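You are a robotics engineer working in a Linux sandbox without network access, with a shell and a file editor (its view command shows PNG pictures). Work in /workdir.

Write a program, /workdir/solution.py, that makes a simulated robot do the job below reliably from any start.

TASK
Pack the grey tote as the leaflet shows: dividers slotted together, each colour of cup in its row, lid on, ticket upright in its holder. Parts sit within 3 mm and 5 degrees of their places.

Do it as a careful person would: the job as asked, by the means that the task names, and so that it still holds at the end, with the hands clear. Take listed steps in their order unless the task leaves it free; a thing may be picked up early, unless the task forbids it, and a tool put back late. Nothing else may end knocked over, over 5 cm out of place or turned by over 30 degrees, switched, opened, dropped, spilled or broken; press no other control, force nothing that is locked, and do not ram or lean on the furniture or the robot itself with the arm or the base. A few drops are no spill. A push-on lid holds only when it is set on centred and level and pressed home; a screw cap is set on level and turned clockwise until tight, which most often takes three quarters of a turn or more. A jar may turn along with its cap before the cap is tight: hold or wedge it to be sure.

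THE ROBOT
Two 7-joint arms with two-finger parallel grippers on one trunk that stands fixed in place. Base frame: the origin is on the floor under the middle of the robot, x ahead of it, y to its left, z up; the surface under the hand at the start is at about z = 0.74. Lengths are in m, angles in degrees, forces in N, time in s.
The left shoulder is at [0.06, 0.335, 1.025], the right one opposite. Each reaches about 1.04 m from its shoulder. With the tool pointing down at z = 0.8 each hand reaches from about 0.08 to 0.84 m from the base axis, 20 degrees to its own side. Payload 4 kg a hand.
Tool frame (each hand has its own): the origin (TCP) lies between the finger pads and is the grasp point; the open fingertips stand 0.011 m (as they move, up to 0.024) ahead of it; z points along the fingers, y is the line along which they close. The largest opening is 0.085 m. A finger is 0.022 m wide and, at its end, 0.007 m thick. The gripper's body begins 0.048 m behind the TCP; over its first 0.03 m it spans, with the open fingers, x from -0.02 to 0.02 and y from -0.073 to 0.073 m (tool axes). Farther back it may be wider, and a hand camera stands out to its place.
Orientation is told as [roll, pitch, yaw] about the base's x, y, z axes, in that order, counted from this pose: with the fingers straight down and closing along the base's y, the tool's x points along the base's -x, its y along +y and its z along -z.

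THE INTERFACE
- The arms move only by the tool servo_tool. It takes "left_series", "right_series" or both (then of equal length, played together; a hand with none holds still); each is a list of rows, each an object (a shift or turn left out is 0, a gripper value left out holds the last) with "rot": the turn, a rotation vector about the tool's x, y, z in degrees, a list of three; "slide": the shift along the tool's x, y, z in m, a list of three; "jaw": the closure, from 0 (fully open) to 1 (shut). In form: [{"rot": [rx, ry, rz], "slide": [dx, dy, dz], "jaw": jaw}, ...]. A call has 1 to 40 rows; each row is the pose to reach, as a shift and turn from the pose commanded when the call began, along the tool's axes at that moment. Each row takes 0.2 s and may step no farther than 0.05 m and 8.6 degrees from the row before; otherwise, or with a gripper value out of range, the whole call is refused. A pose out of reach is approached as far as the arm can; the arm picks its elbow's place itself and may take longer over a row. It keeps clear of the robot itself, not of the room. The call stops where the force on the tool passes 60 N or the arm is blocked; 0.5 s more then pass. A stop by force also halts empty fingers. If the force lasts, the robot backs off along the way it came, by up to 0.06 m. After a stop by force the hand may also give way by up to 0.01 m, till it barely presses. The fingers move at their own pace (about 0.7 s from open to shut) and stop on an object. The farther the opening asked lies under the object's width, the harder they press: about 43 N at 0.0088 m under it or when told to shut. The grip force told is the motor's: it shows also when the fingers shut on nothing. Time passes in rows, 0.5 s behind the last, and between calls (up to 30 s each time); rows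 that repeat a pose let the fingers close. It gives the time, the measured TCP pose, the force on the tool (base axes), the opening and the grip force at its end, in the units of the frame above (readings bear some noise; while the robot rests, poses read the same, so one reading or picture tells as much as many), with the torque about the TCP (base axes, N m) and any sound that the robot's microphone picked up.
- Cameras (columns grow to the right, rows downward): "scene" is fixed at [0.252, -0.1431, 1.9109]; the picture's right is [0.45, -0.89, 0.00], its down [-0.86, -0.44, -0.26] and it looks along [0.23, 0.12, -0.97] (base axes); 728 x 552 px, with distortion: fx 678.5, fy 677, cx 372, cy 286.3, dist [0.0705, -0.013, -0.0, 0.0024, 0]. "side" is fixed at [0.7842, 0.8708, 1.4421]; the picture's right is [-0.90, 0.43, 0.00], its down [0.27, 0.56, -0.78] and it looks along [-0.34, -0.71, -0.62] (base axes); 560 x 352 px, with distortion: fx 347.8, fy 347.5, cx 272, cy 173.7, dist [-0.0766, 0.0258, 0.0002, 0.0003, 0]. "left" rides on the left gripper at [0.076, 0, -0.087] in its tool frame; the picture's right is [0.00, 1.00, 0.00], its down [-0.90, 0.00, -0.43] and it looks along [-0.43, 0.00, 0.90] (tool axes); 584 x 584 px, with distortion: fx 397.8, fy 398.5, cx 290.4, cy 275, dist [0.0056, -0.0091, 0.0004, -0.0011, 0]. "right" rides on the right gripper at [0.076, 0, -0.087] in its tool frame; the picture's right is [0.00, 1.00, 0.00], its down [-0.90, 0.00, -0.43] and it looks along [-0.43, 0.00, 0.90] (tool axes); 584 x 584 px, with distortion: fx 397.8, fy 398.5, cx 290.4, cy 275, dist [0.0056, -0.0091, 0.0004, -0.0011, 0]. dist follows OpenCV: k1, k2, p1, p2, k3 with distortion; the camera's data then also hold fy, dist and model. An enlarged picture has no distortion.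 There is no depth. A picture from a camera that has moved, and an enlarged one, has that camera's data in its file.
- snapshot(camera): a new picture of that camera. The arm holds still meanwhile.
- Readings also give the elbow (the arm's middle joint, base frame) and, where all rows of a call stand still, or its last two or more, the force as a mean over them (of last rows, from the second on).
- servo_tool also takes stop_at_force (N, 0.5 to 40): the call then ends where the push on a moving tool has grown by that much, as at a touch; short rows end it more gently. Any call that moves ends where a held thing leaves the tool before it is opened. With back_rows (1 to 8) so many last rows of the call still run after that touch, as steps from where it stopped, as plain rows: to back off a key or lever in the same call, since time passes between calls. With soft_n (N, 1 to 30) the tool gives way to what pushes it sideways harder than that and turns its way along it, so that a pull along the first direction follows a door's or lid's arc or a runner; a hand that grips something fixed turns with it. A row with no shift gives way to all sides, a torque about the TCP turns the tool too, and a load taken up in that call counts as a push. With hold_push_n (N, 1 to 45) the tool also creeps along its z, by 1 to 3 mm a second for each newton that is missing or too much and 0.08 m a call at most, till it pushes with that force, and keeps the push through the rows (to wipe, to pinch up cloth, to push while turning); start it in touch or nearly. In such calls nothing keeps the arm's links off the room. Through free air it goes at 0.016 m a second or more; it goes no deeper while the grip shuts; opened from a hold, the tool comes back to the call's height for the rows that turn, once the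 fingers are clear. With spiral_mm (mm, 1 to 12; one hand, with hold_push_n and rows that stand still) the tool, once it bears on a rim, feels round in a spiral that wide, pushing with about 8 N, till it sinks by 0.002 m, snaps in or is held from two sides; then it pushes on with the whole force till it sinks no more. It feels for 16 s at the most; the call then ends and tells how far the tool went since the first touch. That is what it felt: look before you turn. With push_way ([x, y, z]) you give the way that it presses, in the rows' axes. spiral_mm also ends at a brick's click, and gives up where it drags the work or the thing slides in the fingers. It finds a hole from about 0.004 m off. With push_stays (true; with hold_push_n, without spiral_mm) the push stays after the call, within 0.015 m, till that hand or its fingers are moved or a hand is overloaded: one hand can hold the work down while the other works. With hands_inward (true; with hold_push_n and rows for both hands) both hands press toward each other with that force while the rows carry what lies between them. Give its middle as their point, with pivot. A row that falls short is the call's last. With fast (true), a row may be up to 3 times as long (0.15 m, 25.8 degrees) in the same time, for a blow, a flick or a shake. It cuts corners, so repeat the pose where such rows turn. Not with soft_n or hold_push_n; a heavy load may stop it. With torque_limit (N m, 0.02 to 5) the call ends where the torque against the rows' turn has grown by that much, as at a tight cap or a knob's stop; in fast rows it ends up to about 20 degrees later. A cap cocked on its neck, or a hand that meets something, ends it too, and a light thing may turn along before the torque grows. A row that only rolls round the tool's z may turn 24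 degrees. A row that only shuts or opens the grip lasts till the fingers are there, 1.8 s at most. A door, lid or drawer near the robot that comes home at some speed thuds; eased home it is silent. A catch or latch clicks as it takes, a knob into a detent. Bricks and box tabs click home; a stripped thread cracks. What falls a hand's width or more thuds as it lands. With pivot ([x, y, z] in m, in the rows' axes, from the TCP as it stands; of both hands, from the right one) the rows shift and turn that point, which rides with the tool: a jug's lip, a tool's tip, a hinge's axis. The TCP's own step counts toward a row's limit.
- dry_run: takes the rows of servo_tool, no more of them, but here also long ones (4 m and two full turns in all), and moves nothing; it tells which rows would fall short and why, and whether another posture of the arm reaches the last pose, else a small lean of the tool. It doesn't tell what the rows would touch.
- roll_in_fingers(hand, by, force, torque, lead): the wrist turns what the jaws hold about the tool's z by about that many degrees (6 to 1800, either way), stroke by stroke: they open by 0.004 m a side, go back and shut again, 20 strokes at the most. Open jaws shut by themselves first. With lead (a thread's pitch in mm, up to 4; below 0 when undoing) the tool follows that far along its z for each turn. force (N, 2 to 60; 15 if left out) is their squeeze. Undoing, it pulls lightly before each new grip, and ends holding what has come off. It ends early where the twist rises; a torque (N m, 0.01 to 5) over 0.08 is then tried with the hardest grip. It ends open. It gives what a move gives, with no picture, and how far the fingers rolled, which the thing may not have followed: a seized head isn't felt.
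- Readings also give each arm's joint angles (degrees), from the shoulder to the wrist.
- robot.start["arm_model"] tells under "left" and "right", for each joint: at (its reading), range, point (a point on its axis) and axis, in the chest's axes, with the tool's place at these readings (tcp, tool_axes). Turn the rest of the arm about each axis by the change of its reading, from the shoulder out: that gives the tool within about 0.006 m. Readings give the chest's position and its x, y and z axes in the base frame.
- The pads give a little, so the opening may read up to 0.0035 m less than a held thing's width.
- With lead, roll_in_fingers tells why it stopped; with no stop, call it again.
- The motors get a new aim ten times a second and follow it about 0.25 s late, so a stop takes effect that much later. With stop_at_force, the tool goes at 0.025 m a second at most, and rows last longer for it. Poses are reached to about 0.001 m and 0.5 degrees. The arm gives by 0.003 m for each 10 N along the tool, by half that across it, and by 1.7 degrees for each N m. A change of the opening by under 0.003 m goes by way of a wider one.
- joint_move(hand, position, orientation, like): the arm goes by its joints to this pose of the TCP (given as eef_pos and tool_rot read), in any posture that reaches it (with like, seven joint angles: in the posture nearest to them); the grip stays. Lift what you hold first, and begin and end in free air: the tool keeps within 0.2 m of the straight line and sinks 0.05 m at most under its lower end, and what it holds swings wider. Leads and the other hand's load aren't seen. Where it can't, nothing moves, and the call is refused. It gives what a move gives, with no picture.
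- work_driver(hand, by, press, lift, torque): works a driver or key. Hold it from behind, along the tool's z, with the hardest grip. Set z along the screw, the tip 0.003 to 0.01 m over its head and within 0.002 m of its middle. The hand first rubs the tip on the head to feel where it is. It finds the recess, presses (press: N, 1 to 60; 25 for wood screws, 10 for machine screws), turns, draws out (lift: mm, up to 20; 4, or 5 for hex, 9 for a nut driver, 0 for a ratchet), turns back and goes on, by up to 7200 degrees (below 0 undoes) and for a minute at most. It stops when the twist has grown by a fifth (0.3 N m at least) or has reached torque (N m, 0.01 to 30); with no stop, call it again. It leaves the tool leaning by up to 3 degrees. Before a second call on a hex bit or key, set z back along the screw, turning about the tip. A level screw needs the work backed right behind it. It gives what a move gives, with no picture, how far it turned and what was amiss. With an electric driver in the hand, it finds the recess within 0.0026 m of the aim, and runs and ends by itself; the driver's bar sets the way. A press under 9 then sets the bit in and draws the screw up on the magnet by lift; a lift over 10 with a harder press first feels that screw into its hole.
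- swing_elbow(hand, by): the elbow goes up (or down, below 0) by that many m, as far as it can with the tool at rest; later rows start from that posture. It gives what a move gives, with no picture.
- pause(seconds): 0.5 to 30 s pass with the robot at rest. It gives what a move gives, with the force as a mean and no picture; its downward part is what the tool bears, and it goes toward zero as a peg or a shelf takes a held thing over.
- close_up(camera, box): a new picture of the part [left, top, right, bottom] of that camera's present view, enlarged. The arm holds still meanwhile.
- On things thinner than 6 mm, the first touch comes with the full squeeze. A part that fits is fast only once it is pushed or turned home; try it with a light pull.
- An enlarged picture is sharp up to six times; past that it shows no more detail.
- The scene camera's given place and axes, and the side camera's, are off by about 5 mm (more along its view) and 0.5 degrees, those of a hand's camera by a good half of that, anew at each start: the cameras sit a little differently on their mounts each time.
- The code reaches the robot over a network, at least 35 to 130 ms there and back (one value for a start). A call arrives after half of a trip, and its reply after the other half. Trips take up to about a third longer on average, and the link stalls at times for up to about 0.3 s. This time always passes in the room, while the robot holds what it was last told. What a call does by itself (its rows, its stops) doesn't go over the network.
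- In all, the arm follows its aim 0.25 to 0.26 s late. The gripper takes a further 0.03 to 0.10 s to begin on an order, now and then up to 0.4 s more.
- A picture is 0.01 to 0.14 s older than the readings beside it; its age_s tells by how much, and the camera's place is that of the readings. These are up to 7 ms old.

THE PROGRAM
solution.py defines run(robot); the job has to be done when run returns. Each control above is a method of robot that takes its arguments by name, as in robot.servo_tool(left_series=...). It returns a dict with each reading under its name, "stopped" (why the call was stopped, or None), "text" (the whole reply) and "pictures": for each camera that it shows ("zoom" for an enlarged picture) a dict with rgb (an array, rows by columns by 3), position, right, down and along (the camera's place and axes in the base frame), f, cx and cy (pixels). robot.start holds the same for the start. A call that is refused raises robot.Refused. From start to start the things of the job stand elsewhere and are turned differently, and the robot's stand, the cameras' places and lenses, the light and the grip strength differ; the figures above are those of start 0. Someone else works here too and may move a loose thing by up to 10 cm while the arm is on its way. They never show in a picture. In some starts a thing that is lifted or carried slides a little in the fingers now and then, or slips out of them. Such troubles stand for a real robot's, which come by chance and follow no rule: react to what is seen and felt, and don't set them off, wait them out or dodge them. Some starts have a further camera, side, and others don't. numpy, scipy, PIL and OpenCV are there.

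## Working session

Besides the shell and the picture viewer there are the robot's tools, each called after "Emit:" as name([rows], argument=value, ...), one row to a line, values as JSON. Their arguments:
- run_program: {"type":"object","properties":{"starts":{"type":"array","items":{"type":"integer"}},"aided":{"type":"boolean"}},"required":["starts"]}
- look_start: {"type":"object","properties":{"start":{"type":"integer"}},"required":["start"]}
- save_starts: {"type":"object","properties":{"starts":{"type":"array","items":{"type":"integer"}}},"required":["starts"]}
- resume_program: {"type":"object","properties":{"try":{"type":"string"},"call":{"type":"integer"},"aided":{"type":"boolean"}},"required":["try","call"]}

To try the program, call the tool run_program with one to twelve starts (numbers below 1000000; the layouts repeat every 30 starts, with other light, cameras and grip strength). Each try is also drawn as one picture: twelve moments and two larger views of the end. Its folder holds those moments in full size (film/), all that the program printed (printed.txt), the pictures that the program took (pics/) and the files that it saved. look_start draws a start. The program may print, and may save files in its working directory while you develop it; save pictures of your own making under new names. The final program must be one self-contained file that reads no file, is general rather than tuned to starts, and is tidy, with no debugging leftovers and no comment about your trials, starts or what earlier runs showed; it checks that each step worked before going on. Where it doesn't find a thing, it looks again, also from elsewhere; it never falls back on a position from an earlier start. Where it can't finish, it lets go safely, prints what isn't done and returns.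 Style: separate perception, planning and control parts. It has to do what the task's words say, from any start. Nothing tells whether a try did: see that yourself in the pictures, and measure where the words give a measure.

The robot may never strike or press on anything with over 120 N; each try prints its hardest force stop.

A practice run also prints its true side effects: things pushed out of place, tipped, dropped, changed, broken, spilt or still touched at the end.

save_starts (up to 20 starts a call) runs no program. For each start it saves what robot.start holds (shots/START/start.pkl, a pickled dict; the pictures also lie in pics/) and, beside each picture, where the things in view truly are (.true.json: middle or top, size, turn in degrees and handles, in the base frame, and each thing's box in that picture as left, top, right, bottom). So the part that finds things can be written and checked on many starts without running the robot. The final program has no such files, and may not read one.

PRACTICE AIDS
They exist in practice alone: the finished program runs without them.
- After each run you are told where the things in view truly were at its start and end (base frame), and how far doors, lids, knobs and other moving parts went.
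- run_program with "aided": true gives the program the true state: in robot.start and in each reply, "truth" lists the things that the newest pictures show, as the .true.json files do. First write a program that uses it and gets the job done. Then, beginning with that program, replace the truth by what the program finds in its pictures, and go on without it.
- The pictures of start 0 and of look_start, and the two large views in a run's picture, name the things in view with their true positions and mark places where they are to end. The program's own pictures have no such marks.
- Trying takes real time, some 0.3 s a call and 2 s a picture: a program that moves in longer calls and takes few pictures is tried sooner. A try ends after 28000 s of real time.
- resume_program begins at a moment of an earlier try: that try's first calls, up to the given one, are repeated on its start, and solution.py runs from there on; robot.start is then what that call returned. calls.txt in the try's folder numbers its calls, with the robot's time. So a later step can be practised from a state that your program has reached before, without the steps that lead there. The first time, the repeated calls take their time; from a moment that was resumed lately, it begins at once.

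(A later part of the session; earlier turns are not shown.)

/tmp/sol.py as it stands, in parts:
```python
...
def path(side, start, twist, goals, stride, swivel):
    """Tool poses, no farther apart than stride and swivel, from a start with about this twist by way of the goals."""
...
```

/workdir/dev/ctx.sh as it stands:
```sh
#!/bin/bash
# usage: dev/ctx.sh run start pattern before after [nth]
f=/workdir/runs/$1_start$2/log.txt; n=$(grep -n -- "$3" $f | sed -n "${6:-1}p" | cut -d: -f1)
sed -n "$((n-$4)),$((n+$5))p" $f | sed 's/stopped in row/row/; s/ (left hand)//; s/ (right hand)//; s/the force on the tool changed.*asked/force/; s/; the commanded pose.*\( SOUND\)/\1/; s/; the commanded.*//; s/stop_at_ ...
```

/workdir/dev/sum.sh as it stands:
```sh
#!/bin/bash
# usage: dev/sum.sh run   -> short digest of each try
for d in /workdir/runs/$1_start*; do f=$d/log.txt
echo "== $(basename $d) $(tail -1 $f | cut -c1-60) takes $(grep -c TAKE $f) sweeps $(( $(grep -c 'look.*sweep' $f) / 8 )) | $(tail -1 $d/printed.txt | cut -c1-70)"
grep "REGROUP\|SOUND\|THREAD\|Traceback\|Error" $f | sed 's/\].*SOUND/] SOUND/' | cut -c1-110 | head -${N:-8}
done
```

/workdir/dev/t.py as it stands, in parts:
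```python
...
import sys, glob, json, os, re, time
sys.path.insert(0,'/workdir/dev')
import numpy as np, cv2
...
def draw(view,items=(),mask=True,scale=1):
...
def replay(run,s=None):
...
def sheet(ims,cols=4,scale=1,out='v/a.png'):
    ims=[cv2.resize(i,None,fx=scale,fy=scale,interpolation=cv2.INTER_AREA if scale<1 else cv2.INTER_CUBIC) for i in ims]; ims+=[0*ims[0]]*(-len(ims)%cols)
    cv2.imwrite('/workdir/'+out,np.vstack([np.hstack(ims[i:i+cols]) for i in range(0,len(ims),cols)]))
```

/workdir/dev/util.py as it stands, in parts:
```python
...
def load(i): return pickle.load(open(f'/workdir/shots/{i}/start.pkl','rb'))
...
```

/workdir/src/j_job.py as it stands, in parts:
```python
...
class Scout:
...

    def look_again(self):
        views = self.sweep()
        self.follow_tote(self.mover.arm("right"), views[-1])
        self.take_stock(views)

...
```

Emit:
run_program(starts=[123,130,131,132,125,129,122,127])

```text
start 123: the program ran to its end; ended at 1809 s after 1096 calls; force stops 0; side effects: none; picture: runs/018_start123/film.png
truly, at the start (base frame, m): grey tote middle [0.566, -0.041, 0.769], turned -17.0 degrees; long divider middle [0.602, 0.313, 0.766], turned -94.0 degrees; long divider middle [0.629, 0.312, 0.766], turned -94.0 degrees; short divider middle [0.525, 0.356, 0.766], turned -94.0 degrees; short divider middle [0.552, 0.354, 0.766], turned -94.0 degrees; short divider middle [0.576, 0.315, 0.766], turned -94.0 degrees; white tasting cup middle [0.421, -0.266, 0.763], turned -87.0 degrees; white tasting cup middle [0.495, -0.42, 0.771], turned 161.0 degrees; white tasting cup middle [0.514, -0.588, 0.761], turned 11.0 degrees; white tasting cup middle [0.619, -0.573, 0.763], turned -66.0 degrees; green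 tasting cup middle [0.654, -0.341, 0.771], turned 152.0 degrees; green tasting cup middle [0.733, -0.592, 0.763], turned -172.0 degrees; green tasting cup middle [0.754, -0.482, 0.771], turned 60.0 degrees; green tasting cup middle [0.886, -0.372, 0.763], turned 68.0 degrees; blue tasting cup middle [0.636, -0.442, 0.771], turned 64.0 degrees; blue tasting cup middle [0.511, -0.242, 0.763], turned 103.0 degrees
truly, at the end (base frame, m): grey tote middle [0.571, -0.053, 0.769], turned -17.0 degrees; long divider middle [0.564, -0.078, 0.762], turned 163.0 degrees; long divider middle [0.58, -0.023, 0.762], turned 163.0 degrees; short divider middle [0.628, -0.068, 0.762], turned 73.0 degrees; short divider middle [0.517, -0.033, 0.762], turned 73.0 degrees; short divider middle [0.572, -0.051, 0.762], turned 73.0 degrees; white tasting cup middle [0.583, -0.113, 0.767], turned -13.0 degrees; white tasting cup middle [0.638, -0.133, 0.767], turned 177.0 degrees; green tasting cup middle [0.599, -0.059, 0.767], turned -74.0 degrees; green tasting cup middle [0.544, -0.043, 0.767], turned 175.0 degrees; green tasting cup middle [0.656, -0.076, 0.767], turned 51.0 degrees; blue tasting cup middle [0.616, -0.004, 0.767], turned 131.0 degrees; blue tasting cup middle [0.672, -0.02, 0.767], turned 172.0 degrees; blue tasting cup middle [0.506, 0.031, 0.767], turned 164.0 degrees; tote lid middle [0.573, -0.05, 0.807], turned 163.0 degrees; yellow ticket middle [0.547, -0.137, 0.786], turned 163.0 degrees
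the first look round: the right arm did not get there: it fell short
a long divider: the long divider does not go in
a white cup: no arm can bring a white cup to its place
the ticket: the ticket does not come to sit in its place
the ticket: the ticket does not come to sit in its place
The tote is packed.

start 130: the program ran to its end; ended at 954 s after 557 calls; force stops 0; side effects: none; picture: runs/018_start130/film.png
truly, at the start (base frame, m): grey tote middle [0.494, -0.051, 0.769], turned 78.0 degrees; long divider middle [0.469, 0.265, 0.766], turned -86.0 degrees; long divider middle [0.496, 0.267, 0.766], turned -86.0 degrees; short divider middle [0.387, 0.297, 0.766], turned -86.0 degrees; short divider middle [0.414, 0.299, 0.766], turned -86.0 degrees; short divider middle [0.443, 0.263, 0.766], turned -86.0 degrees; white tasting cup middle [0.433, -0.307, 0.771], turned -13.0 degrees; white tasting cup middle [0.779, -0.405, 0.761], turned -89.0 degrees; white tasting cup middle [0.7, -0.326, 0.771], turned 103.0 degrees; white tasting cup middle [0.589, -0.409, 0.771], turned 110.0 degrees; green tasting cup middle [0.686, -0.244, 0.771], turned -131.0 degrees; green tasting cup middle [0.526, -0.291, 0.771], turned 162.0 degrees; green tasting cup middle [0.768, -0.529, 0.763], turned 111.0 degrees; green tasting cup middle [0.653, -0.053, 0.763], turned 173.0 degrees; blue tasting cup middle [0.44, -0.469, 0.771], turned -90.0 degrees; blue tasting cup middle [0.369, -0.329, 0.763], turned 91.0 degrees
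truly, at the end (base frame, m): grey tote middle [0.497, -0.053, 0.769], turned 78.0 degrees; long divider middle [0.523, -0.058, 0.762], turned -102.0 degrees; long divider middle [0.465, -0.046, 0.762], turned -102.0 degrees; short divider middle [0.506, 0.004, 0.762], turned -11.0 degrees; short divider middle [0.483, -0.109, 0.762], turned -12.0 degrees; short divider middle [0.494, -0.053, 0.762], turned -12.0 degrees; white tasting cup middle [0.557, -0.035, 0.767], turned 156.0 degrees; white tasting cup middle [0.567, 0.022, 0.767], turned -27.0 degrees; white tasting cup middle [0.534, -0.15, 0.767], turned 117.0 degrees; white tasting cup middle [0.545, -0.092, 0.767], turned 144.0 degrees; green tasting cup middle [0.488, -0.081, 0.767], turned -119.0 degrees; green tasting cup middle [0.499, -0.024, 0.767], turned -165.0 degrees; green tasting cup middle [0.512, 0.032, 0.767], turned 166.0 degrees; green tasting cup middle [0.476, -0.138, 0.767], turned -86.0 degrees; blue tasting cup middle [0.432, -0.07, 0.767], turned -124.0 degrees; blue tasting cup middle [0.454, 0.045, 0.767], turned 57.0 degrees
The tote is packed.

start 131: the program ran to its end; ended at 1030 s after 536 calls; force stops 0; side effects: none; picture: runs/018_start131/film.png
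truly, at the start (base frame, m): grey tote middle [0.706, -0.049, 0.769], turned -178.0 degrees; long divider middle [0.577, 0.325, 0.766], turned -94.0 degrees; long divider middle [0.604, 0.323, 0.766], turned -94.0 degrees; short divider middle [0.501, 0.368, 0.766], turned -94.0 degrees; short divider middle [0.527, 0.366, 0.766], turned -94.0 degrees; short divider middle [0.551, 0.327, 0.766], turned -94.0 degrees; white tasting cup middle [0.532, -0.144, 0.763], turned -119.0 degrees; white tasting cup middle [0.731, -0.585, 0.763], turned 158.0 degrees; white tasting cup middle [0.711, -0.498, 0.771], turned 179.0 degrees; white tasting cup middle [0.973, -0.426, 0.763], turned -126.0 degrees; green tasting cup middle [0.506, -0.329, 0.771], turned 107.0 degrees; green tasting cup middle [0.64, -0.466, 0.771], turned 55.0 degrees; green tasting cup middle [0.744, -0.229, 0.763], turned -176.0 degrees; green tasting cup middle [0.651, -0.336, 0.771], turned -12.0 degrees; blue tasting cup middle [0.553, -0.584, 0.763], turned -71.0 degrees; blue tasting cup middle [0.878, -0.413, 0.761], turned 95.0 degrees
truly, at the end (base frame, m): grey tote middle [0.713, -0.049, 0.769], turned -178.0 degrees; long divider middle [0.712, -0.024, 0.762], turned -178.0 degrees; long divider middle [0.714, -0.082, 0.762], turned 2.0 degrees; short divider middle [0.772, -0.051, 0.762], turned -88.0 degrees; short divider middle [0.713, -0.053, 0.762], turned 92.0 degrees; short divider middle [0.655, -0.054, 0.762], turned 92.0 degrees; white tasting cup middle [0.532, -0.144, 0.763], turned -119.0 degrees; white tasting cup middle [0.731, -0.585, 0.763], turned 158.0 degrees; white tasting cup middle [0.711, -0.498, 0.771], turned 179.0 degrees; white tasting cup middle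 [0.973, -0.426, 0.763], turned -126.0 degrees; green tasting cup middle [0.684, -0.054, 0.767], turned 176.0 degrees; green tasting cup middle [0.626, -0.054, 0.767], turned 97.0 degrees; green tasting cup middle [0.743, -0.052, 0.767], turned -123.0 degrees; green tasting cup middle [0.8, -0.05, 0.767], turned 84.0 degrees; blue tasting cup middle [0.744, -0.11, 0.767], turned -14.0 degrees; blue tasting cup middle [0.628, -0.113, 0.767], turned 24.0 degrees
a white cup: no arm can bring a white cup to its place
a white cup: no arm can bring a white cup to its place
a white cup: no arm can bring a white cup to its place
a white cup: no arm can bring a white cup to its place
a white cup: no arm can bring a white cup to its place
a white cup: no arm can bring a white cup to its place
Not done: a white cup, a white cup, a white cup, a white cup, the check of the cups, the lid, the ticket

start 132: the program ran to its end; ended at 1305 s after 779 calls; force stops 0; side effects: none; picture: runs/018_start132/film.png
truly, at the start (base frame, m): grey tote middle [0.577, 0.201, 0.769], turned 1.0 degrees; long divider middle [0.479, 0.514, 0.766], turned -94.0 degrees; long divider middle [0.506, 0.512, 0.766], turned -94.0 degrees; short divider middle [0.403, 0.558, 0.766], turned -94.0 degrees; short divider middle [0.429, 0.556, 0.766], turned -94.0 degrees; short divider middle [0.453, 0.516, 0.766], turned -94.0 degrees; white tasting cup middle [0.89, -0.253, 0.763], turned -39.0 degrees; white tasting cup middle [0.441, -0.391, 0.763], turned -26.0 degrees; white tasting cup middle [0.561, 0.012, 0.763], turned -49.0 degrees; white tasting cup middle [0.631, -0.025, 0.761], turned -178.0 degrees; green tasting cup middle [0.723, -0.352, 0.763],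 turned -62.0 degrees; green tasting cup middle [0.821, -0.162, 0.763], turned 130.0 degrees; green tasting cup middle [0.62, -0.199, 0.771], turned 74.0 degrees; green tasting cup middle [0.698, -0.026, 0.763], turned -93.0 degrees; blue tasting cup middle [0.499, -0.146, 0.771], turned 44.0 degrees; blue tasting cup middle [0.561, -0.297, 0.771], turned -135.0 degrees
truly, at the end (base frame, m): grey tote middle [0.575, 0.206, 0.769], turned 1.0 degrees; long divider middle [0.575, 0.239, 0.762], turned -179.0 degrees; long divider middle [0.576, 0.18, 0.762], turned -179.0 degrees; short divider middle [0.576, 0.209, 0.762], turned 91.0 degrees; short divider middle [0.634, 0.21, 0.762], turned 91.0 degrees; short divider middle [0.517, 0.209, 0.762], turned 91.0 degrees; white tasting cup middle [0.606, 0.15, 0.767], turned -14.0 degrees; white tasting cup middle [0.547, 0.151, 0.767], turned 20.0 degrees; white tasting cup middle [0.487, 0.15, 0.767], turned -26.0 degrees; white tasting cup middle [0.662, 0.153, 0.767], turned -50.0 degrees; green tasting cup middle [0.546, 0.21, 0.767], turned 50.0 degrees; green tasting cup middle [0.663, 0.21, 0.767], turned 68.0 degrees; green tasting cup middle [0.488, 0.208, 0.767], turned 141.0 degrees; green tasting cup middle [0.605, 0.21, 0.767], turned -138.0 degrees; blue tasting cup middle [0.604, 0.269, 0.767], turned -136.0 degrees; blue tasting cup middle [0.545, 0.268, 0.767], turned -164.0 degrees
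a blue cup: the fingers missed the blue cup
a blue cup: the blue cup is no longer where it was
a white cup: the fingers met something on their way to the white cup
The tote is packed.

start 125: the program ran to its end; ended at 1236 s after 706 calls; force stops 0; side effects: none; picture: runs/018_start125/film.png
truly, at the start (base frame, m): grey tote middle [0.6, 0.063, 0.769], turned -168.0 degrees; long divider middle [0.584, 0.352, 0.766], turned -90.0 degrees; long divider middle [0.611, 0.352, 0.766], turned -90.0 degrees; short divider middle [0.505, 0.39, 0.766], turned -90.0 degrees; short divider middle [0.531, 0.39, 0.766], turned -90.0 degrees; short divider middle [0.558, 0.352, 0.766], turned -90.0 degrees; white tasting cup middle [0.52, -0.481, 0.763], turned -111.0 degrees; white tasting cup middle [0.656, -0.487, 0.763], turned 173.0 degrees; white tasting cup middle [0.509, -0.215, 0.771], turned 91.0 degrees; white tasting cup middle [0.793, -0.476, 0.763], turned -53.0 degrees; green tasting cup middle [0.455, -0.301, 0.761], turned -92.0 degrees; green tasting cup middle [0.789, -0.327, 0.771], turned -71.0 degrees; green tasting cup middle [0.563, -0.379, 0.771], turned -169.0 degrees; green tasting cup middle [0.785, -0.134, 0.763], turned -23.0 degrees; blue tasting cup middle [0.55, -0.114, 0.763], turned 145.0 degrees; blue tasting cup middle [0.788, 0.039, 0.763], turned 74.0 degrees
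truly, at the end (base frame, m): grey tote middle [0.6, 0.072, 0.769], turned -169.0 degrees; long divider middle [0.596, 0.097, 0.762], turned -169.0 degrees; long divider middle [0.607, 0.041, 0.762], turned -169.0 degrees; short divider middle [0.545, 0.057, 0.762], turned 101.0 degrees; short divider middle [0.602, 0.069, 0.762], turned 101.0 degrees; short divider middle [0.658, 0.08, 0.762], turned 101.0 degrees; white tasting cup middle [0.617, 0.131, 0.767], turned 31.0 degrees; white tasting cup middle [0.677, 0.143, 0.767], turned -63.0 degrees; white tasting cup middle [0.561, 0.12, 0.767], turned 58.0 degrees; white tasting cup middle [0.505, 0.108, 0.767], turned -64.0 degrees; green tasting cup middle [0.516, 0.052, 0.767], turned 175.0 degrees; green tasting cup middle [0.573, 0.063, 0.767], turned -57.0 degrees; green tasting cup middle [0.629, 0.075, 0.767], turned -82.0 degrees; blue tasting cup middle [0.526, -0.006, 0.767], turned -34.0 degrees; blue tasting cup middle [0.584, 0.006, 0.767], turned 169.0 degrees; blue tasting cup middle [0.64, 0.018, 0.767], turned 95.0 degrees
a short divider: the short divider does not go in
a green cup: the green cup is no longer where it was
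a white cup: the white cup is no longer where it was
The tote is packed.

start 129: the program ran to its end; ended at 1024 s after 600 calls; force stops 0; side effects: none; picture: runs/018_start129/film.png
truly, at the start (base frame, m): grey tote middle [0.631, 0.148, 0.769], turned 170.0 degrees; long divider middle [0.531, 0.463, 0.766], turned -93.0 degrees; long divider middle [0.558, 0.462, 0.766], turned -93.0 degrees; short divider middle [0.454, 0.505, 0.766], turned -93.0 degrees; short divider middle [0.48, 0.504, 0.766], turned -93.0 degrees; short divider middle [0.505, 0.465, 0.766], turned -93.0 degrees; white tasting cup middle [0.719, -0.112, 0.771], turned 74.0 degrees; white tasting cup middle [0.69, -0.379, 0.763], turned -25.0 degrees; white tasting cup middle [0.451, 0.146, 0.763], turned 90.0 degrees; white tasting cup middle [0.9, -0.236, 0.763], turned 76.0 degrees; green tasting cup middle [0.584, -0.006, 0.761], turned -1.0 degrees; green tasting cup middle [0.628, -0.112, 0.771], turned -2.0 degrees; green tasting cup middle [0.708, -0.278, 0.771], turned 105.0 degrees; green tasting cup middle [0.824, -0.177, 0.763], turned 12.0 degrees; blue tasting cup middle [0.472, -0.315, 0.771], turned 152.0 degrees; blue tasting cup middle [0.436, 0.03, 0.763], turned 66.0 degrees
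truly, at the end (base frame, m): grey tote middle [0.629, 0.138, 0.769], turned 170.0 degrees; long divider middle [0.634, 0.164, 0.762], turned 170.0 degrees; long divider middle [0.624, 0.107, 0.762], turned 170.0 degrees; short divider middle [0.629, 0.135, 0.762], turned 80.0 degrees; short divider middle [0.686, 0.125, 0.762], turned 80.0 degrees; short divider middle [0.572, 0.145, 0.762], turned 80.0 degrees; white tasting cup middle [0.667, 0.187, 0.767], turned 156.0 degrees; white tasting cup middle [0.723, 0.177, 0.767], turned -41.0 degrees; white tasting cup middle [0.552, 0.206, 0.767], turned 151.0 degrees; green tasting cup middle [0.544, 0.149, 0.767], turned 35.0 degrees; green tasting cup middle [0.715, 0.121, 0.767], turned 32.0 degrees; green tasting cup middle [0.658, 0.131, 0.767], turned -168.0 degrees; green tasting cup middle [0.6, 0.14, 0.767], turned -5.0 degrees; blue tasting cup middle [0.534, 0.093, 0.767], turned -150.0 degrees; blue tasting cup middle [0.704, 0.064, 0.767], turned 169.0 degrees; blue tasting cup middle [0.591, 0.083, 0.767], turned -55.0 degrees
The tote is packed.

start 122: the program ran to its end; ended at 481 s after 173 calls; force stops 0; side effects: none; picture: runs/018_start122/film.png
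truly, at the start (base frame, m): grey tote middle [0.605, 0.057, 0.769], turned -102.0 degrees; long divider middle [0.52, 0.371, 0.766], turned -90.0 degrees; long divider middle [0.547, 0.371, 0.766], turned -90.0 degrees; short divider middle [0.44, 0.408, 0.766], turned -90.0 degrees; short divider middle [0.467, 0.408, 0.766], turned -90.0 degrees; short divider middle [0.494, 0.371, 0.766], turned -90.0 degrees; white tasting cup middle [0.705, -0.411, 0.771], turned -27.0 degrees; white tasting cup middle [0.534, -0.125, 0.761], turned 4.0 degrees; white tasting cup middle [0.446, 0.001, 0.763], turned -168.0 degrees; white tasting cup middle [0.541, -0.492, 0.763], turned -169.0 degrees; green tasting cup middle [0.636, -0.144, 0.763], turned 29.0 degrees; green tasting cup middle [0.625, -0.269, 0.771], turned 31.0 degrees; green tasting cup middle [0.559, -0.382, 0.771], turned 142.0 degrees; green tasting cup middle [0.459, -0.196, 0.771], turned -149.0 degrees; blue tasting cup middle [0.48, -0.421, 0.771], turned 2.0 degrees; blue tasting cup middle [0.707, -0.126, 0.763], turned 4.0 degrees
truly, at the end (base frame, m): grey tote middle [0.605, 0.057, 0.769], turned -102.0 degrees; long divider middle [0.52, 0.371, 0.766], turned -90.0 degrees; long divider middle [0.547, 0.371, 0.766], turned -90.0 degrees; short divider middle [0.44, 0.408, 0.766], turned -90.0 degrees; short divider middle [0.467, 0.408, 0.766], turned -90.0 degrees; short divider middle [0.494, 0.371, 0.766], turned -90.0 degrees; white tasting cup middle [0.705, -0.411, 0.771], turned -27.0 degrees; white tasting cup middle [0.534, -0.125, 0.761], turned 4.0 degrees; white tasting cup middle [0.446, 0.001, 0.763], turned -168.0 degrees; white tasting cup middle [0.541, -0.492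, 0.763], turned -169.0 degrees; green tasting cup middle [0.636, -0.144, 0.763], turned 29.0 degrees; green tasting cup middle [0.625, -0.269, 0.771], turned 31.0 degrees; green tasting cup middle [0.559, -0.382, 0.771], turned 142.0 degrees; green tasting cup middle [0.459, -0.196, 0.771], turned -149.0 degrees; blue tasting cup middle [0.48, -0.421, 0.771], turned 2.0 degrees; blue tasting cup middle [0.707, -0.126, 0.763], turned 4.0 degrees
a long divider: no arm can bring a long divider to its place
a long divider: no arm can bring a long divider to its place
a long divider: no arm can bring a long divider to its place
a long divider: no arm can bring a long divider to its place
a long divider: no arm can bring a long divider to its place
a long divider: no arm can bring a long divider to its place
Not done: a long divider, a long divider, a short divider, a short divider, a short divider, a blue cup, a blue cup, a blue cup, a blue cup, a green cup, a green cup, a green cup, a green cup, a white cup, a white cup, a white cup, a white cup, the check of the cups, the lid, the ticket

start 127: the program ran to its end; ended at 600 s after 229 calls; force stops 0; side effects: none; picture: runs/018_start127/film.png
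truly, at the start (base frame, m): grey tote middle [0.52, 0.07, 0.769], turned -90.0 degrees; long divider middle [0.423, 0.412, 0.766], turned -87.0 degrees; long divider middle [0.45, 0.413, 0.766], turned -87.0 degrees; short divider middle [0.342, 0.446, 0.766], turned -87.0 degrees; short divider middle [0.368, 0.447, 0.766], turned -87.0 degrees; short divider middle [0.397, 0.411, 0.766], turned -87.0 degrees; white tasting cup middle [0.368, -0.027, 0.763], turned 5.0 degrees; white tasting cup middle [0.497, -0.337, 0.771], turned 44.0 degrees; white tasting cup middle [0.595, -0.17, 0.771], turned 38.0 degrees; white tasting cup middle [0.679, -0.398, 0.763], turned 11.0 degrees; green tasting cup middle [0.477, -0.1, 0.763], turned -161.0 degrees; green tasting cup middle [0.653, -0.01, 0.763], turned 179.0 degrees; green tasting cup middle [0.587, -0.289, 0.771], turned 60.0 degrees; green tasting cup middle [0.771, -0.187, 0.763], turned -119.0 degrees; blue tasting cup middle [0.307, -0.229, 0.761], turned 84.0 degrees; blue tasting cup middle [0.501, -0.43, 0.763], turned 112.0 degrees
truly, at the end (base frame, m): grey tote middle [0.522, 0.069, 0.769], turned -90.0 degrees; long divider middle [0.411, 0.406, 0.773], turned -87.0 degrees; long divider middle [0.554, 0.069, 0.762], turned 90.0 degrees; short divider middle [0.342, 0.446, 0.766], turned -87.0 degrees; short divider middle [0.368, 0.447, 0.766], turned -87.0 degrees; short divider middle [0.395, 0.411, 0.766], turned -87.0 degrees; white tasting cup middle [0.368, -0.027, 0.763], turned 5.0 degrees; white tasting cup middle [0.497, -0.337, 0.771], turned 44.0 degrees; white tasting cup middle [0.595, -0.17, 0.771], turned 38.0 degrees; white tasting cup middle [0.679, -0.398, 0.763],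 turned 11.0 degrees; green tasting cup middle [0.477, -0.1, 0.763], turned -161.0 degrees; green tasting cup middle [0.653, -0.01, 0.763], turned 179.0 degrees; green tasting cup middle [0.587, -0.289, 0.771], turned 60.0 degrees; green tasting cup middle [0.771, -0.187, 0.763], turned -119.0 degrees; blue tasting cup middle [0.307, -0.229, 0.761], turned 84.0 degrees; blue tasting cup middle [0.501, -0.43, 0.763], turned 112.0 degrees
a long divider: the long divider slipped in the fingers
a long divider: the long divider is no longer where it was
a long divider: no long divider is in sight
a long divider: no long divider is in sight
a long divider: no long divider is in sight
a long divider: no long divider is in sight
a long divider: no long divider is in sight
a long divider: no long divider is in sight
Not done: a long divider, a short divider, a short divider, a short divider, a blue cup, a blue cup, a blue cup, a blue cup, a green cup, a green cup, a green cup, a green cup, a white cup, a white cup, a white cup, a white cup, the check of the cups, the lid, the ticket
```

```bash
cd /workdir && dev/sum.sh 018 | grep -v "no arm can\|is in sight"; W=150 dev/ctx.sh 018 127 "left the tool" 9 1; grep STOCK runs/018_start122/log.txt | head -21 | cut -c1-100; cat > /tmp/a.py <<'E'
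import sys; sys.path.insert(0,'/workdir/dev')
from t import *
R=replay('018',127); import pickle; data=pickle.load(open('runs/018_start127/data.pkl','rb'))
idx=[i for i,e in enumerate(data) if 'look_again' in e['tag']]; i=idx[0]; print(i,[e['tag'] for e in data[i-4:i]])
sheet([draw(R[k],[],False) for k in (i-1,i+1,i+2)],3,1)
E
python3 /tmp/a.py
```

```text
== 018_start122 [173] END t=705 cpu=211 takes 0 sweeps 7 | Not done: a long divider, a long divider, a short divider, a short div
== 018_start123 [1096] END t=2225 cpu=162 takes 37 sweeps 2 | The tote is packed.
[24] REGROUP the right arm did not get there: it fell short
[120] REGROUP the long divider does not go in
[132] THREAD True left 0.9
[795] THREAD True left -0.1
[831] THREAD True left 0.9
[860] THREAD True left 0.1
[868] REGROUP the ticket does not come to sit in its place
== 018_start125 [706] END t=1618 cpu=135 takes 25 sweeps 3 | The tote is packed.
[172] REGROUP the short divider does not go in
[350] REGROUP the green cup is no longer where it was
[563] REGROUP the white cup is no longer where it was
[696] THREAD True left -0.0
== 018_start127 [229] END t=848 cpu=234 takes 3 sweeps 8 | Not done: a long divider, a short divider, a short divider, a short di
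[65] REGROUP the long divider slipped in the fingers
[85] REGROUP the long divider is no longer where it was
== 018_start129 [600] END t=1328 cpu=84 takes 22 sweeps 1 | The tote is packed.
[590] THREAD True left 0.7
== 018_start130 [557] END t=1198 cpu=80 takes 21 sweeps 1 | The tote is packed.
[548] THREAD True left 0.7
== 018_start131 [536] END t=1342 cpu=198 takes 15 sweeps 7 | Not done: a white cup, a white cup, a white cup, a white cup, the chec
== 018_start132 [779] END t=1660 cpu=109 takes 27 sweeps 2 | The tote is packed.
[320] REGROUP the fingers missed the blue cup
[342] REGROUP the blue cup is no longer where it was
[605] REGROUP the fingers met something on their way to the white cup
[768] THREAD True left -1.2
[59]    look 21 l pack/fill/take
[59] MEASURE long divider [422.8 411.  748.3] yaw -87.5 tilt 0.0 shift [ 0.1  0.  -0. ]
[60] s l 4  [422.5 411.5 814.7] w12.8 el7 F [-0.3  0.6 -0.2]  
[61] s l 2 {'saf': 6} [422.1 411.2 783.3] w12.3 el8 F [-0.6 -0.6  0.5]  
[61] LOWER left -1.5
[62] s l 1  [422.2 411.1 783.5] w12.3 el8 F [-0.1 -0.5 -0.5]  
[63] s l 1  [422.4 411.  784.8] w12.8 el8 F [ 0.  -0.2 -0.2]  
[64] s l 1  [422.4 410.8 784.9] w2.8 el7 F [-0.4  0.3  0.1]  
[64] GRIP 2.8
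[65] s l 7  [422.8 411.3 868. ] w0.1 el8 F [ 0.7  0.  -0.4] STOP row 7: the held thing left the tool
[65] SETBACK take the long divider slipped in the fingers
[53] STOCK long divider [520.6 369.6 747. ] yaw -89.7 tilt 0.1
[53] STOCK short divider [494.1 370.1 746.6] yaw 90.3 tilt 0.0
[53] STOCK long divider [547.1 369.8 747.2] yaw 90.2 tilt 0.0
[53] STOCK short divider [440.7 406.9 746.4] yaw -89.8 tilt 0.1
[53] STOCK short divider [467.4 406.8 746.5] yaw -89.8 tilt 0.0
[53] STOCK ticket [440.8 259.8 747.7] yaw 93.3 tilt 0.9
[53] STOCK lid [671.5 360.3 745.4] yaw 90.1 tilt 0.3
[53] STOCK white cup [ 541.6 -493.   740. ] yaw 0.0 tilt 0.0
[53] STOCK white cup [ 705.8 -411.7  748. ] yaw 0.0 tilt 0.0
[53] STOCK green cup [ 559.9 -382.8  748. ] yaw 0.0 tilt 0.0
[53] STOCK white cup [447.1   0.1 740. ] yaw -0.0 tilt 0.0
[53] STOCK blue cup [ 803.  -308.8  761.6] yaw 0.1 tilt 87.8
[53] STOCK blue cup [ 507.9 -286.9  748. ] yaw 0.0 tilt 0.0
[53] STOCK blue cup [ 481.3 -421.9  748. ] yaw -0.0 tilt 0.0
[53] STOCK white cup [ 930.9 -579.7  764.6] yaw -0.0 tilt 87.0
[53] STOCK green cup [ 460.  -196.9  748. ] yaw 0.0 tilt 0.0
[53] STOCK white cup [838.4  -6.7 764.4] yaw -180.0 tilt 87.0
[53] STOCK flats 78 cloth 18083 tote [609.2  55.6 740. ] yaw -101.8 tilt 0.0
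[72] STOCK long divider [548.4 369.8 747.6] yaw -89.6 tilt 0.0
[72] STOCK short divider [468.3 407.  748. ] yaw -89.4 tilt 0.0
[72] STOCK short divider [495.3 369.4 747.7] yaw -89.7 tilt 0.0
23 ['begin/get_bearings/orbit', 'pack/fill/take/close_views', 'pack/fill/take', 'pack/fill/take/close_views']
```

View /workdir/v/a.png

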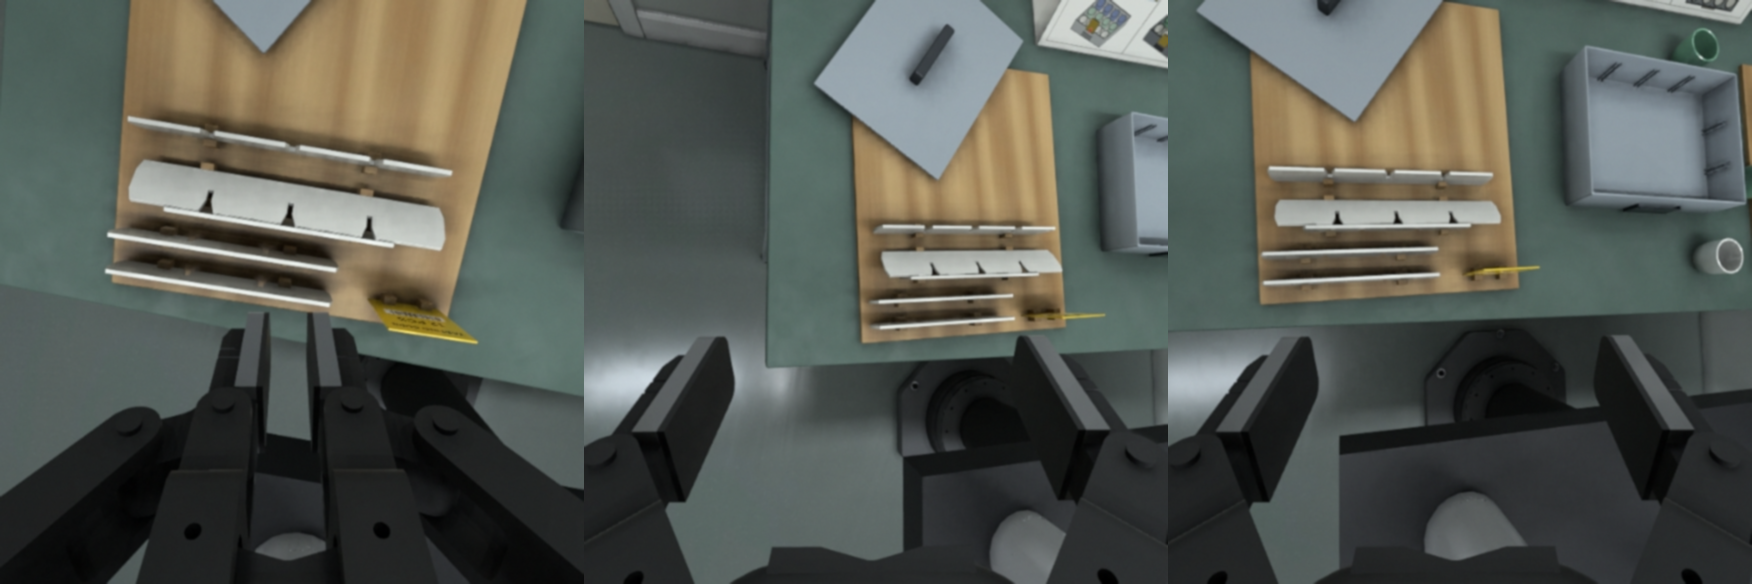

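```bash
cd /workdir && wc -l src/*.py && cat src/a_head.py
```

```text
  213 src/a_head.py
  307 src/b_view.py
  430 src/c_find.py
  395 src/e_plan.py
  199 src/g_control.py
  434 src/j_job.py
 1978 total
"""Packs the grey tote: dividers, cups by colour, lid and ticket.

After the shared geometry and the sizes of the parts, the file has four
parts: perception (pictures to poses), planning (reach, clearance, grips and
viewpoints), control (the arms) and the job itself. Lengths are in metres and
angles in radians unless a name says otherwise.
"""
import copy
import functools
import itertools
from dataclasses import dataclass, field, replace

import cv2
import numpy as np
from scipy import fft
from scipy.spatial.transform import Rotation

# ================================================================= geometry

X, Y, Z = np.eye(3)
MM = 0.001
DEG = np.pi / 180


def norm(v):
    return np.linalg.norm(v, axis=-1)


def unit(v):
    return v / np.maximum(norm(v), 1e-12)[..., None]


def turn(vector):
    """Rotation matrix of a rotation vector."""
    return cv2.Rodrigues(np.asarray(vector, float))[0]


def turn_vector(matrix):
    return Rotation.from_matrix(matrix).as_rotvec()


def angle_between(a, b):
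    return np.arctan2(norm(np.cross(a, b)), np.dot(a, b))


def swing(a, b):
    """Rotation vector of the shortest turn that takes direction a to b."""
    return unit(np.cross(a, b)) * angle_between(a, b)


def wrap(angle, period=2 * np.pi):
    return (angle + period / 2) % period - period / 2


def heading(v):
    return np.arctan2(v[1], v[0])


def level(angle):
    """Level unit vector with this heading."""
    return np.array([np.cos(angle), np.sin(angle), 0.0])


def corners(low, high):
    return np.array(list(itertools.product(*zip(low, high))), float)


def circle(radius, height, count=32):
    angles = np.arange(count) * 2 * np.pi / count
    return np.stack([radius * np.cos(angles), radius * np.sin(angles), np.full(count, height)], 1)


class Pose:
    """A rigid transform: position p and rotation R."""

    def __init__(self, p=(0, 0, 0), R=None):
        self.p = np.array(p, float)
        self.R = np.eye(3) if R is None else np.array(R, float)

    @staticmethod
    def flat(x, y, z, yaw=0.0):
        return Pose((x, y, z), turn(Z * yaw))

    @staticmethod
    def of(step):
        """The pose made of a shift (three values) and a rotation vector."""
        return Pose(step[:3], turn(step[3:]))

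    def __matmul__(self, other):
        return Pose(self.p + self.R @ other.p, self.R @ other.R)

    def __call__(self, points):
        return np.asarray(points) @ self.R.T + self.p

    def local(self, points):
        return (np.asarray(points) - self.p) @ self.R

    def inverse(self):
        return Pose(-self.R.T @ self.p, self.R.T)

    def shifted(self, by):
        return Pose(self.p + by, self.R)

    def step_to(self, other):
        """Shift and rotation vector, in this pose's axes, that lead to the other."""
        return np.concatenate([self.local(other.p), turn_vector(self.R.T @ other.R)])

    @property
    def yaw(self):
        return heading(self.R[:, 0])

    @property
    def tilt(self):
        return angle_between(self.R[:, 2], Z)


HALF_TURN = Pose.flat(0, 0, 0, np.pi)

# ============================================================ the work's sizes
# Each part's frame has its origin under the middle of the part, z up and x
# along its length. The tote's ticket holder is on its -y wall.

TABLE = 0.74
BOARD = 8 * MM
TOTE = np.array([235, 177, 58]) * MM
TOTE_WALL, TOTE_FLOOR, PITCH = 3 * MM, 4 * MM, 58 * MM
HOLDER_LOW, HOLDER_HIGH = np.array([-34, -95.5, 9]) * MM, np.array([34, -88.5, 35]) * MM
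LONG, SHORT, CHAMFER = np.array([228, 3, 36]) * MM, np.array([170, 3, 36]) * MM, 2.85 * MM
DIVIDERS = {"long divider": LONG, "short divider": SHORT}
PLATES = (*DIVIDERS, "ticket")
LID, LID_PLUG = np.array([235, 177, 9]) * MM, 6 * MM
HANDLE = np.array([80, 14, 18]) * MM
TICKET = np.array([60, 1.5, 70]) * MM
CUP_HEIGHT, CUP_RADIUS, CUP_BORE = 46 * MM, 23 * MM, 20.5 * MM
CUP_PROFILE = np.array([(0, 14.5), (2, 14.5), (8, 20), (22, 22.4), (35, 22.9), (46, 23)]) * MM
LEAFLET = np.array([155, 410, 260]) * MM

# Where the parts belong, in the tote's frame.
DIVIDER_PLACES = ([("long divider", Pose.flat(0, y * PITCH, TOTE_FLOOR)) for y in (0.5, -0.5)]
                  + [("short divider", Pose.flat(x * PITCH, 0, TOTE_FLOOR, np.pi / 2)) for x in (0, -1, 1)])
CUP_PLACES = [(colour, Pose.flat(x * PITCH, y * PITCH, TOTE_FLOOR))
              for colour, y in (("blue", 1), ("green", 0), ("white", -1))
              for x in (-1.5, -0.5, 0.5, 1.5)]
LID_PLACE = Pose.flat(0, 0, TOTE[2] - LID_PLUG)
TICKET_PLACE = Pose((0, -90.4 * MM, 12 * MM), turn(X * -1.2 * DEG))


def block(size, base=0.0):
    """Low and high corner of a box that stands centred at this height."""
    return size * (-0.5, -0.5, 0) + Z * base, size * (0.5, 0.5, 1) + Z * base


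CUP_POINTS = np.concatenate([circle(radius, height) for height, radius in CUP_PROFILE])
SOLIDS = {"long divider": [corners(*block(LONG))], "short divider": [corners(*block(SHORT))],
          "lid": [corners(*block(LID)), corners(*block(HANDLE, LID[2]))],
          "ticket": [corners(*block(TICKET))], "cup": [CUP_POINTS]}


@dataclass(eq=False)
class Part:
    """A thing to be packed; place is where it belongs in the tote, once it has been put there."""
    kind: str
    pose: Pose
    colour: str = ""
    place: Pose = None

    @property
    def name(self):
        return f"{self.colour} {self.kind}".strip()

    @property
    def solids(self):
        return [self.pose(points) for points in SOLIDS[self.kind]]

    @property
    def middle(self):
        return self.pose(Z * SOLIDS[self.kind][0][:, 2].max() / 2)

    @property
    def upright(self):
        return self.pose.tilt < 15 * DEG


# ============================================================ the hand's sizes

DOWN = np.diag([-1.0, 1.0, -1.0])
CAMERA = Pose((0.076, 0, -0.087), np.array([[0, 1, 0], [-0.9028, 0, -0.43], [-0.43, 0, 0.9028]]).T)


def fingertip(opening):
    """How far the fingertips stand ahead of the TCP at this opening."""
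    return np.sqrt(0.0571 ** 2 - (opening / 2 - 0.0049) ** 2) - 0.0325


def hand_parts(opening):
    """The hand as convex pieces, each given by its corners in the tool frame."""
    face, tip = opening / 2 / MM, fingertip(opening) / MM
    shut = 1 - opening / 0.085
    knee = (62 - 7 * shut ** 2, -87 + 23 * shut)
    outlines = [
        (11, [(face, tip), (face + 7, tip), (face + 7, tip - 37.5), (face, tip - 37.5)]),
        (7, [(face + 7, tip - 6), (face + 13.5, tip - 8), (face + 13.5, tip - 40), (face + 7, tip - 40)]),
        (14, [(face + 1, tip - 39), (face + 14, tip - 39), (face + 31, tip - 46), (face + 32, tip - 55),
              (face + 1, tip - 52)]),
        (19.5, [(face + 1, tip - 43), (face + 14, tip - 43), (22, -78), (6, -78)]),
        (14, [(face + 19, tip - 53), (face + 32, tip - 49), (knee[0] + 9, knee[1]), (knee[0], knee[1] - 8),
              (30, -85), (22, -72)])]
    parts = [np.array([(x, side * y, z) for x in (-half, half) for y, z in outline])
             for half, outline in outlines for side in (-1, 1)]
    parts += [corners((-30, -38, -100), (30, 38, -64)), corners((-45, -45, -135), (45, 45, -100)),
              corners((58, -20, -120), (101, 20, -81)), corners((-56, -25, -126), (-28, 25, -82)),
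              corners((-47, -47, -200), (83, 47, -135))]
    return [part * MM for part in parts]
```

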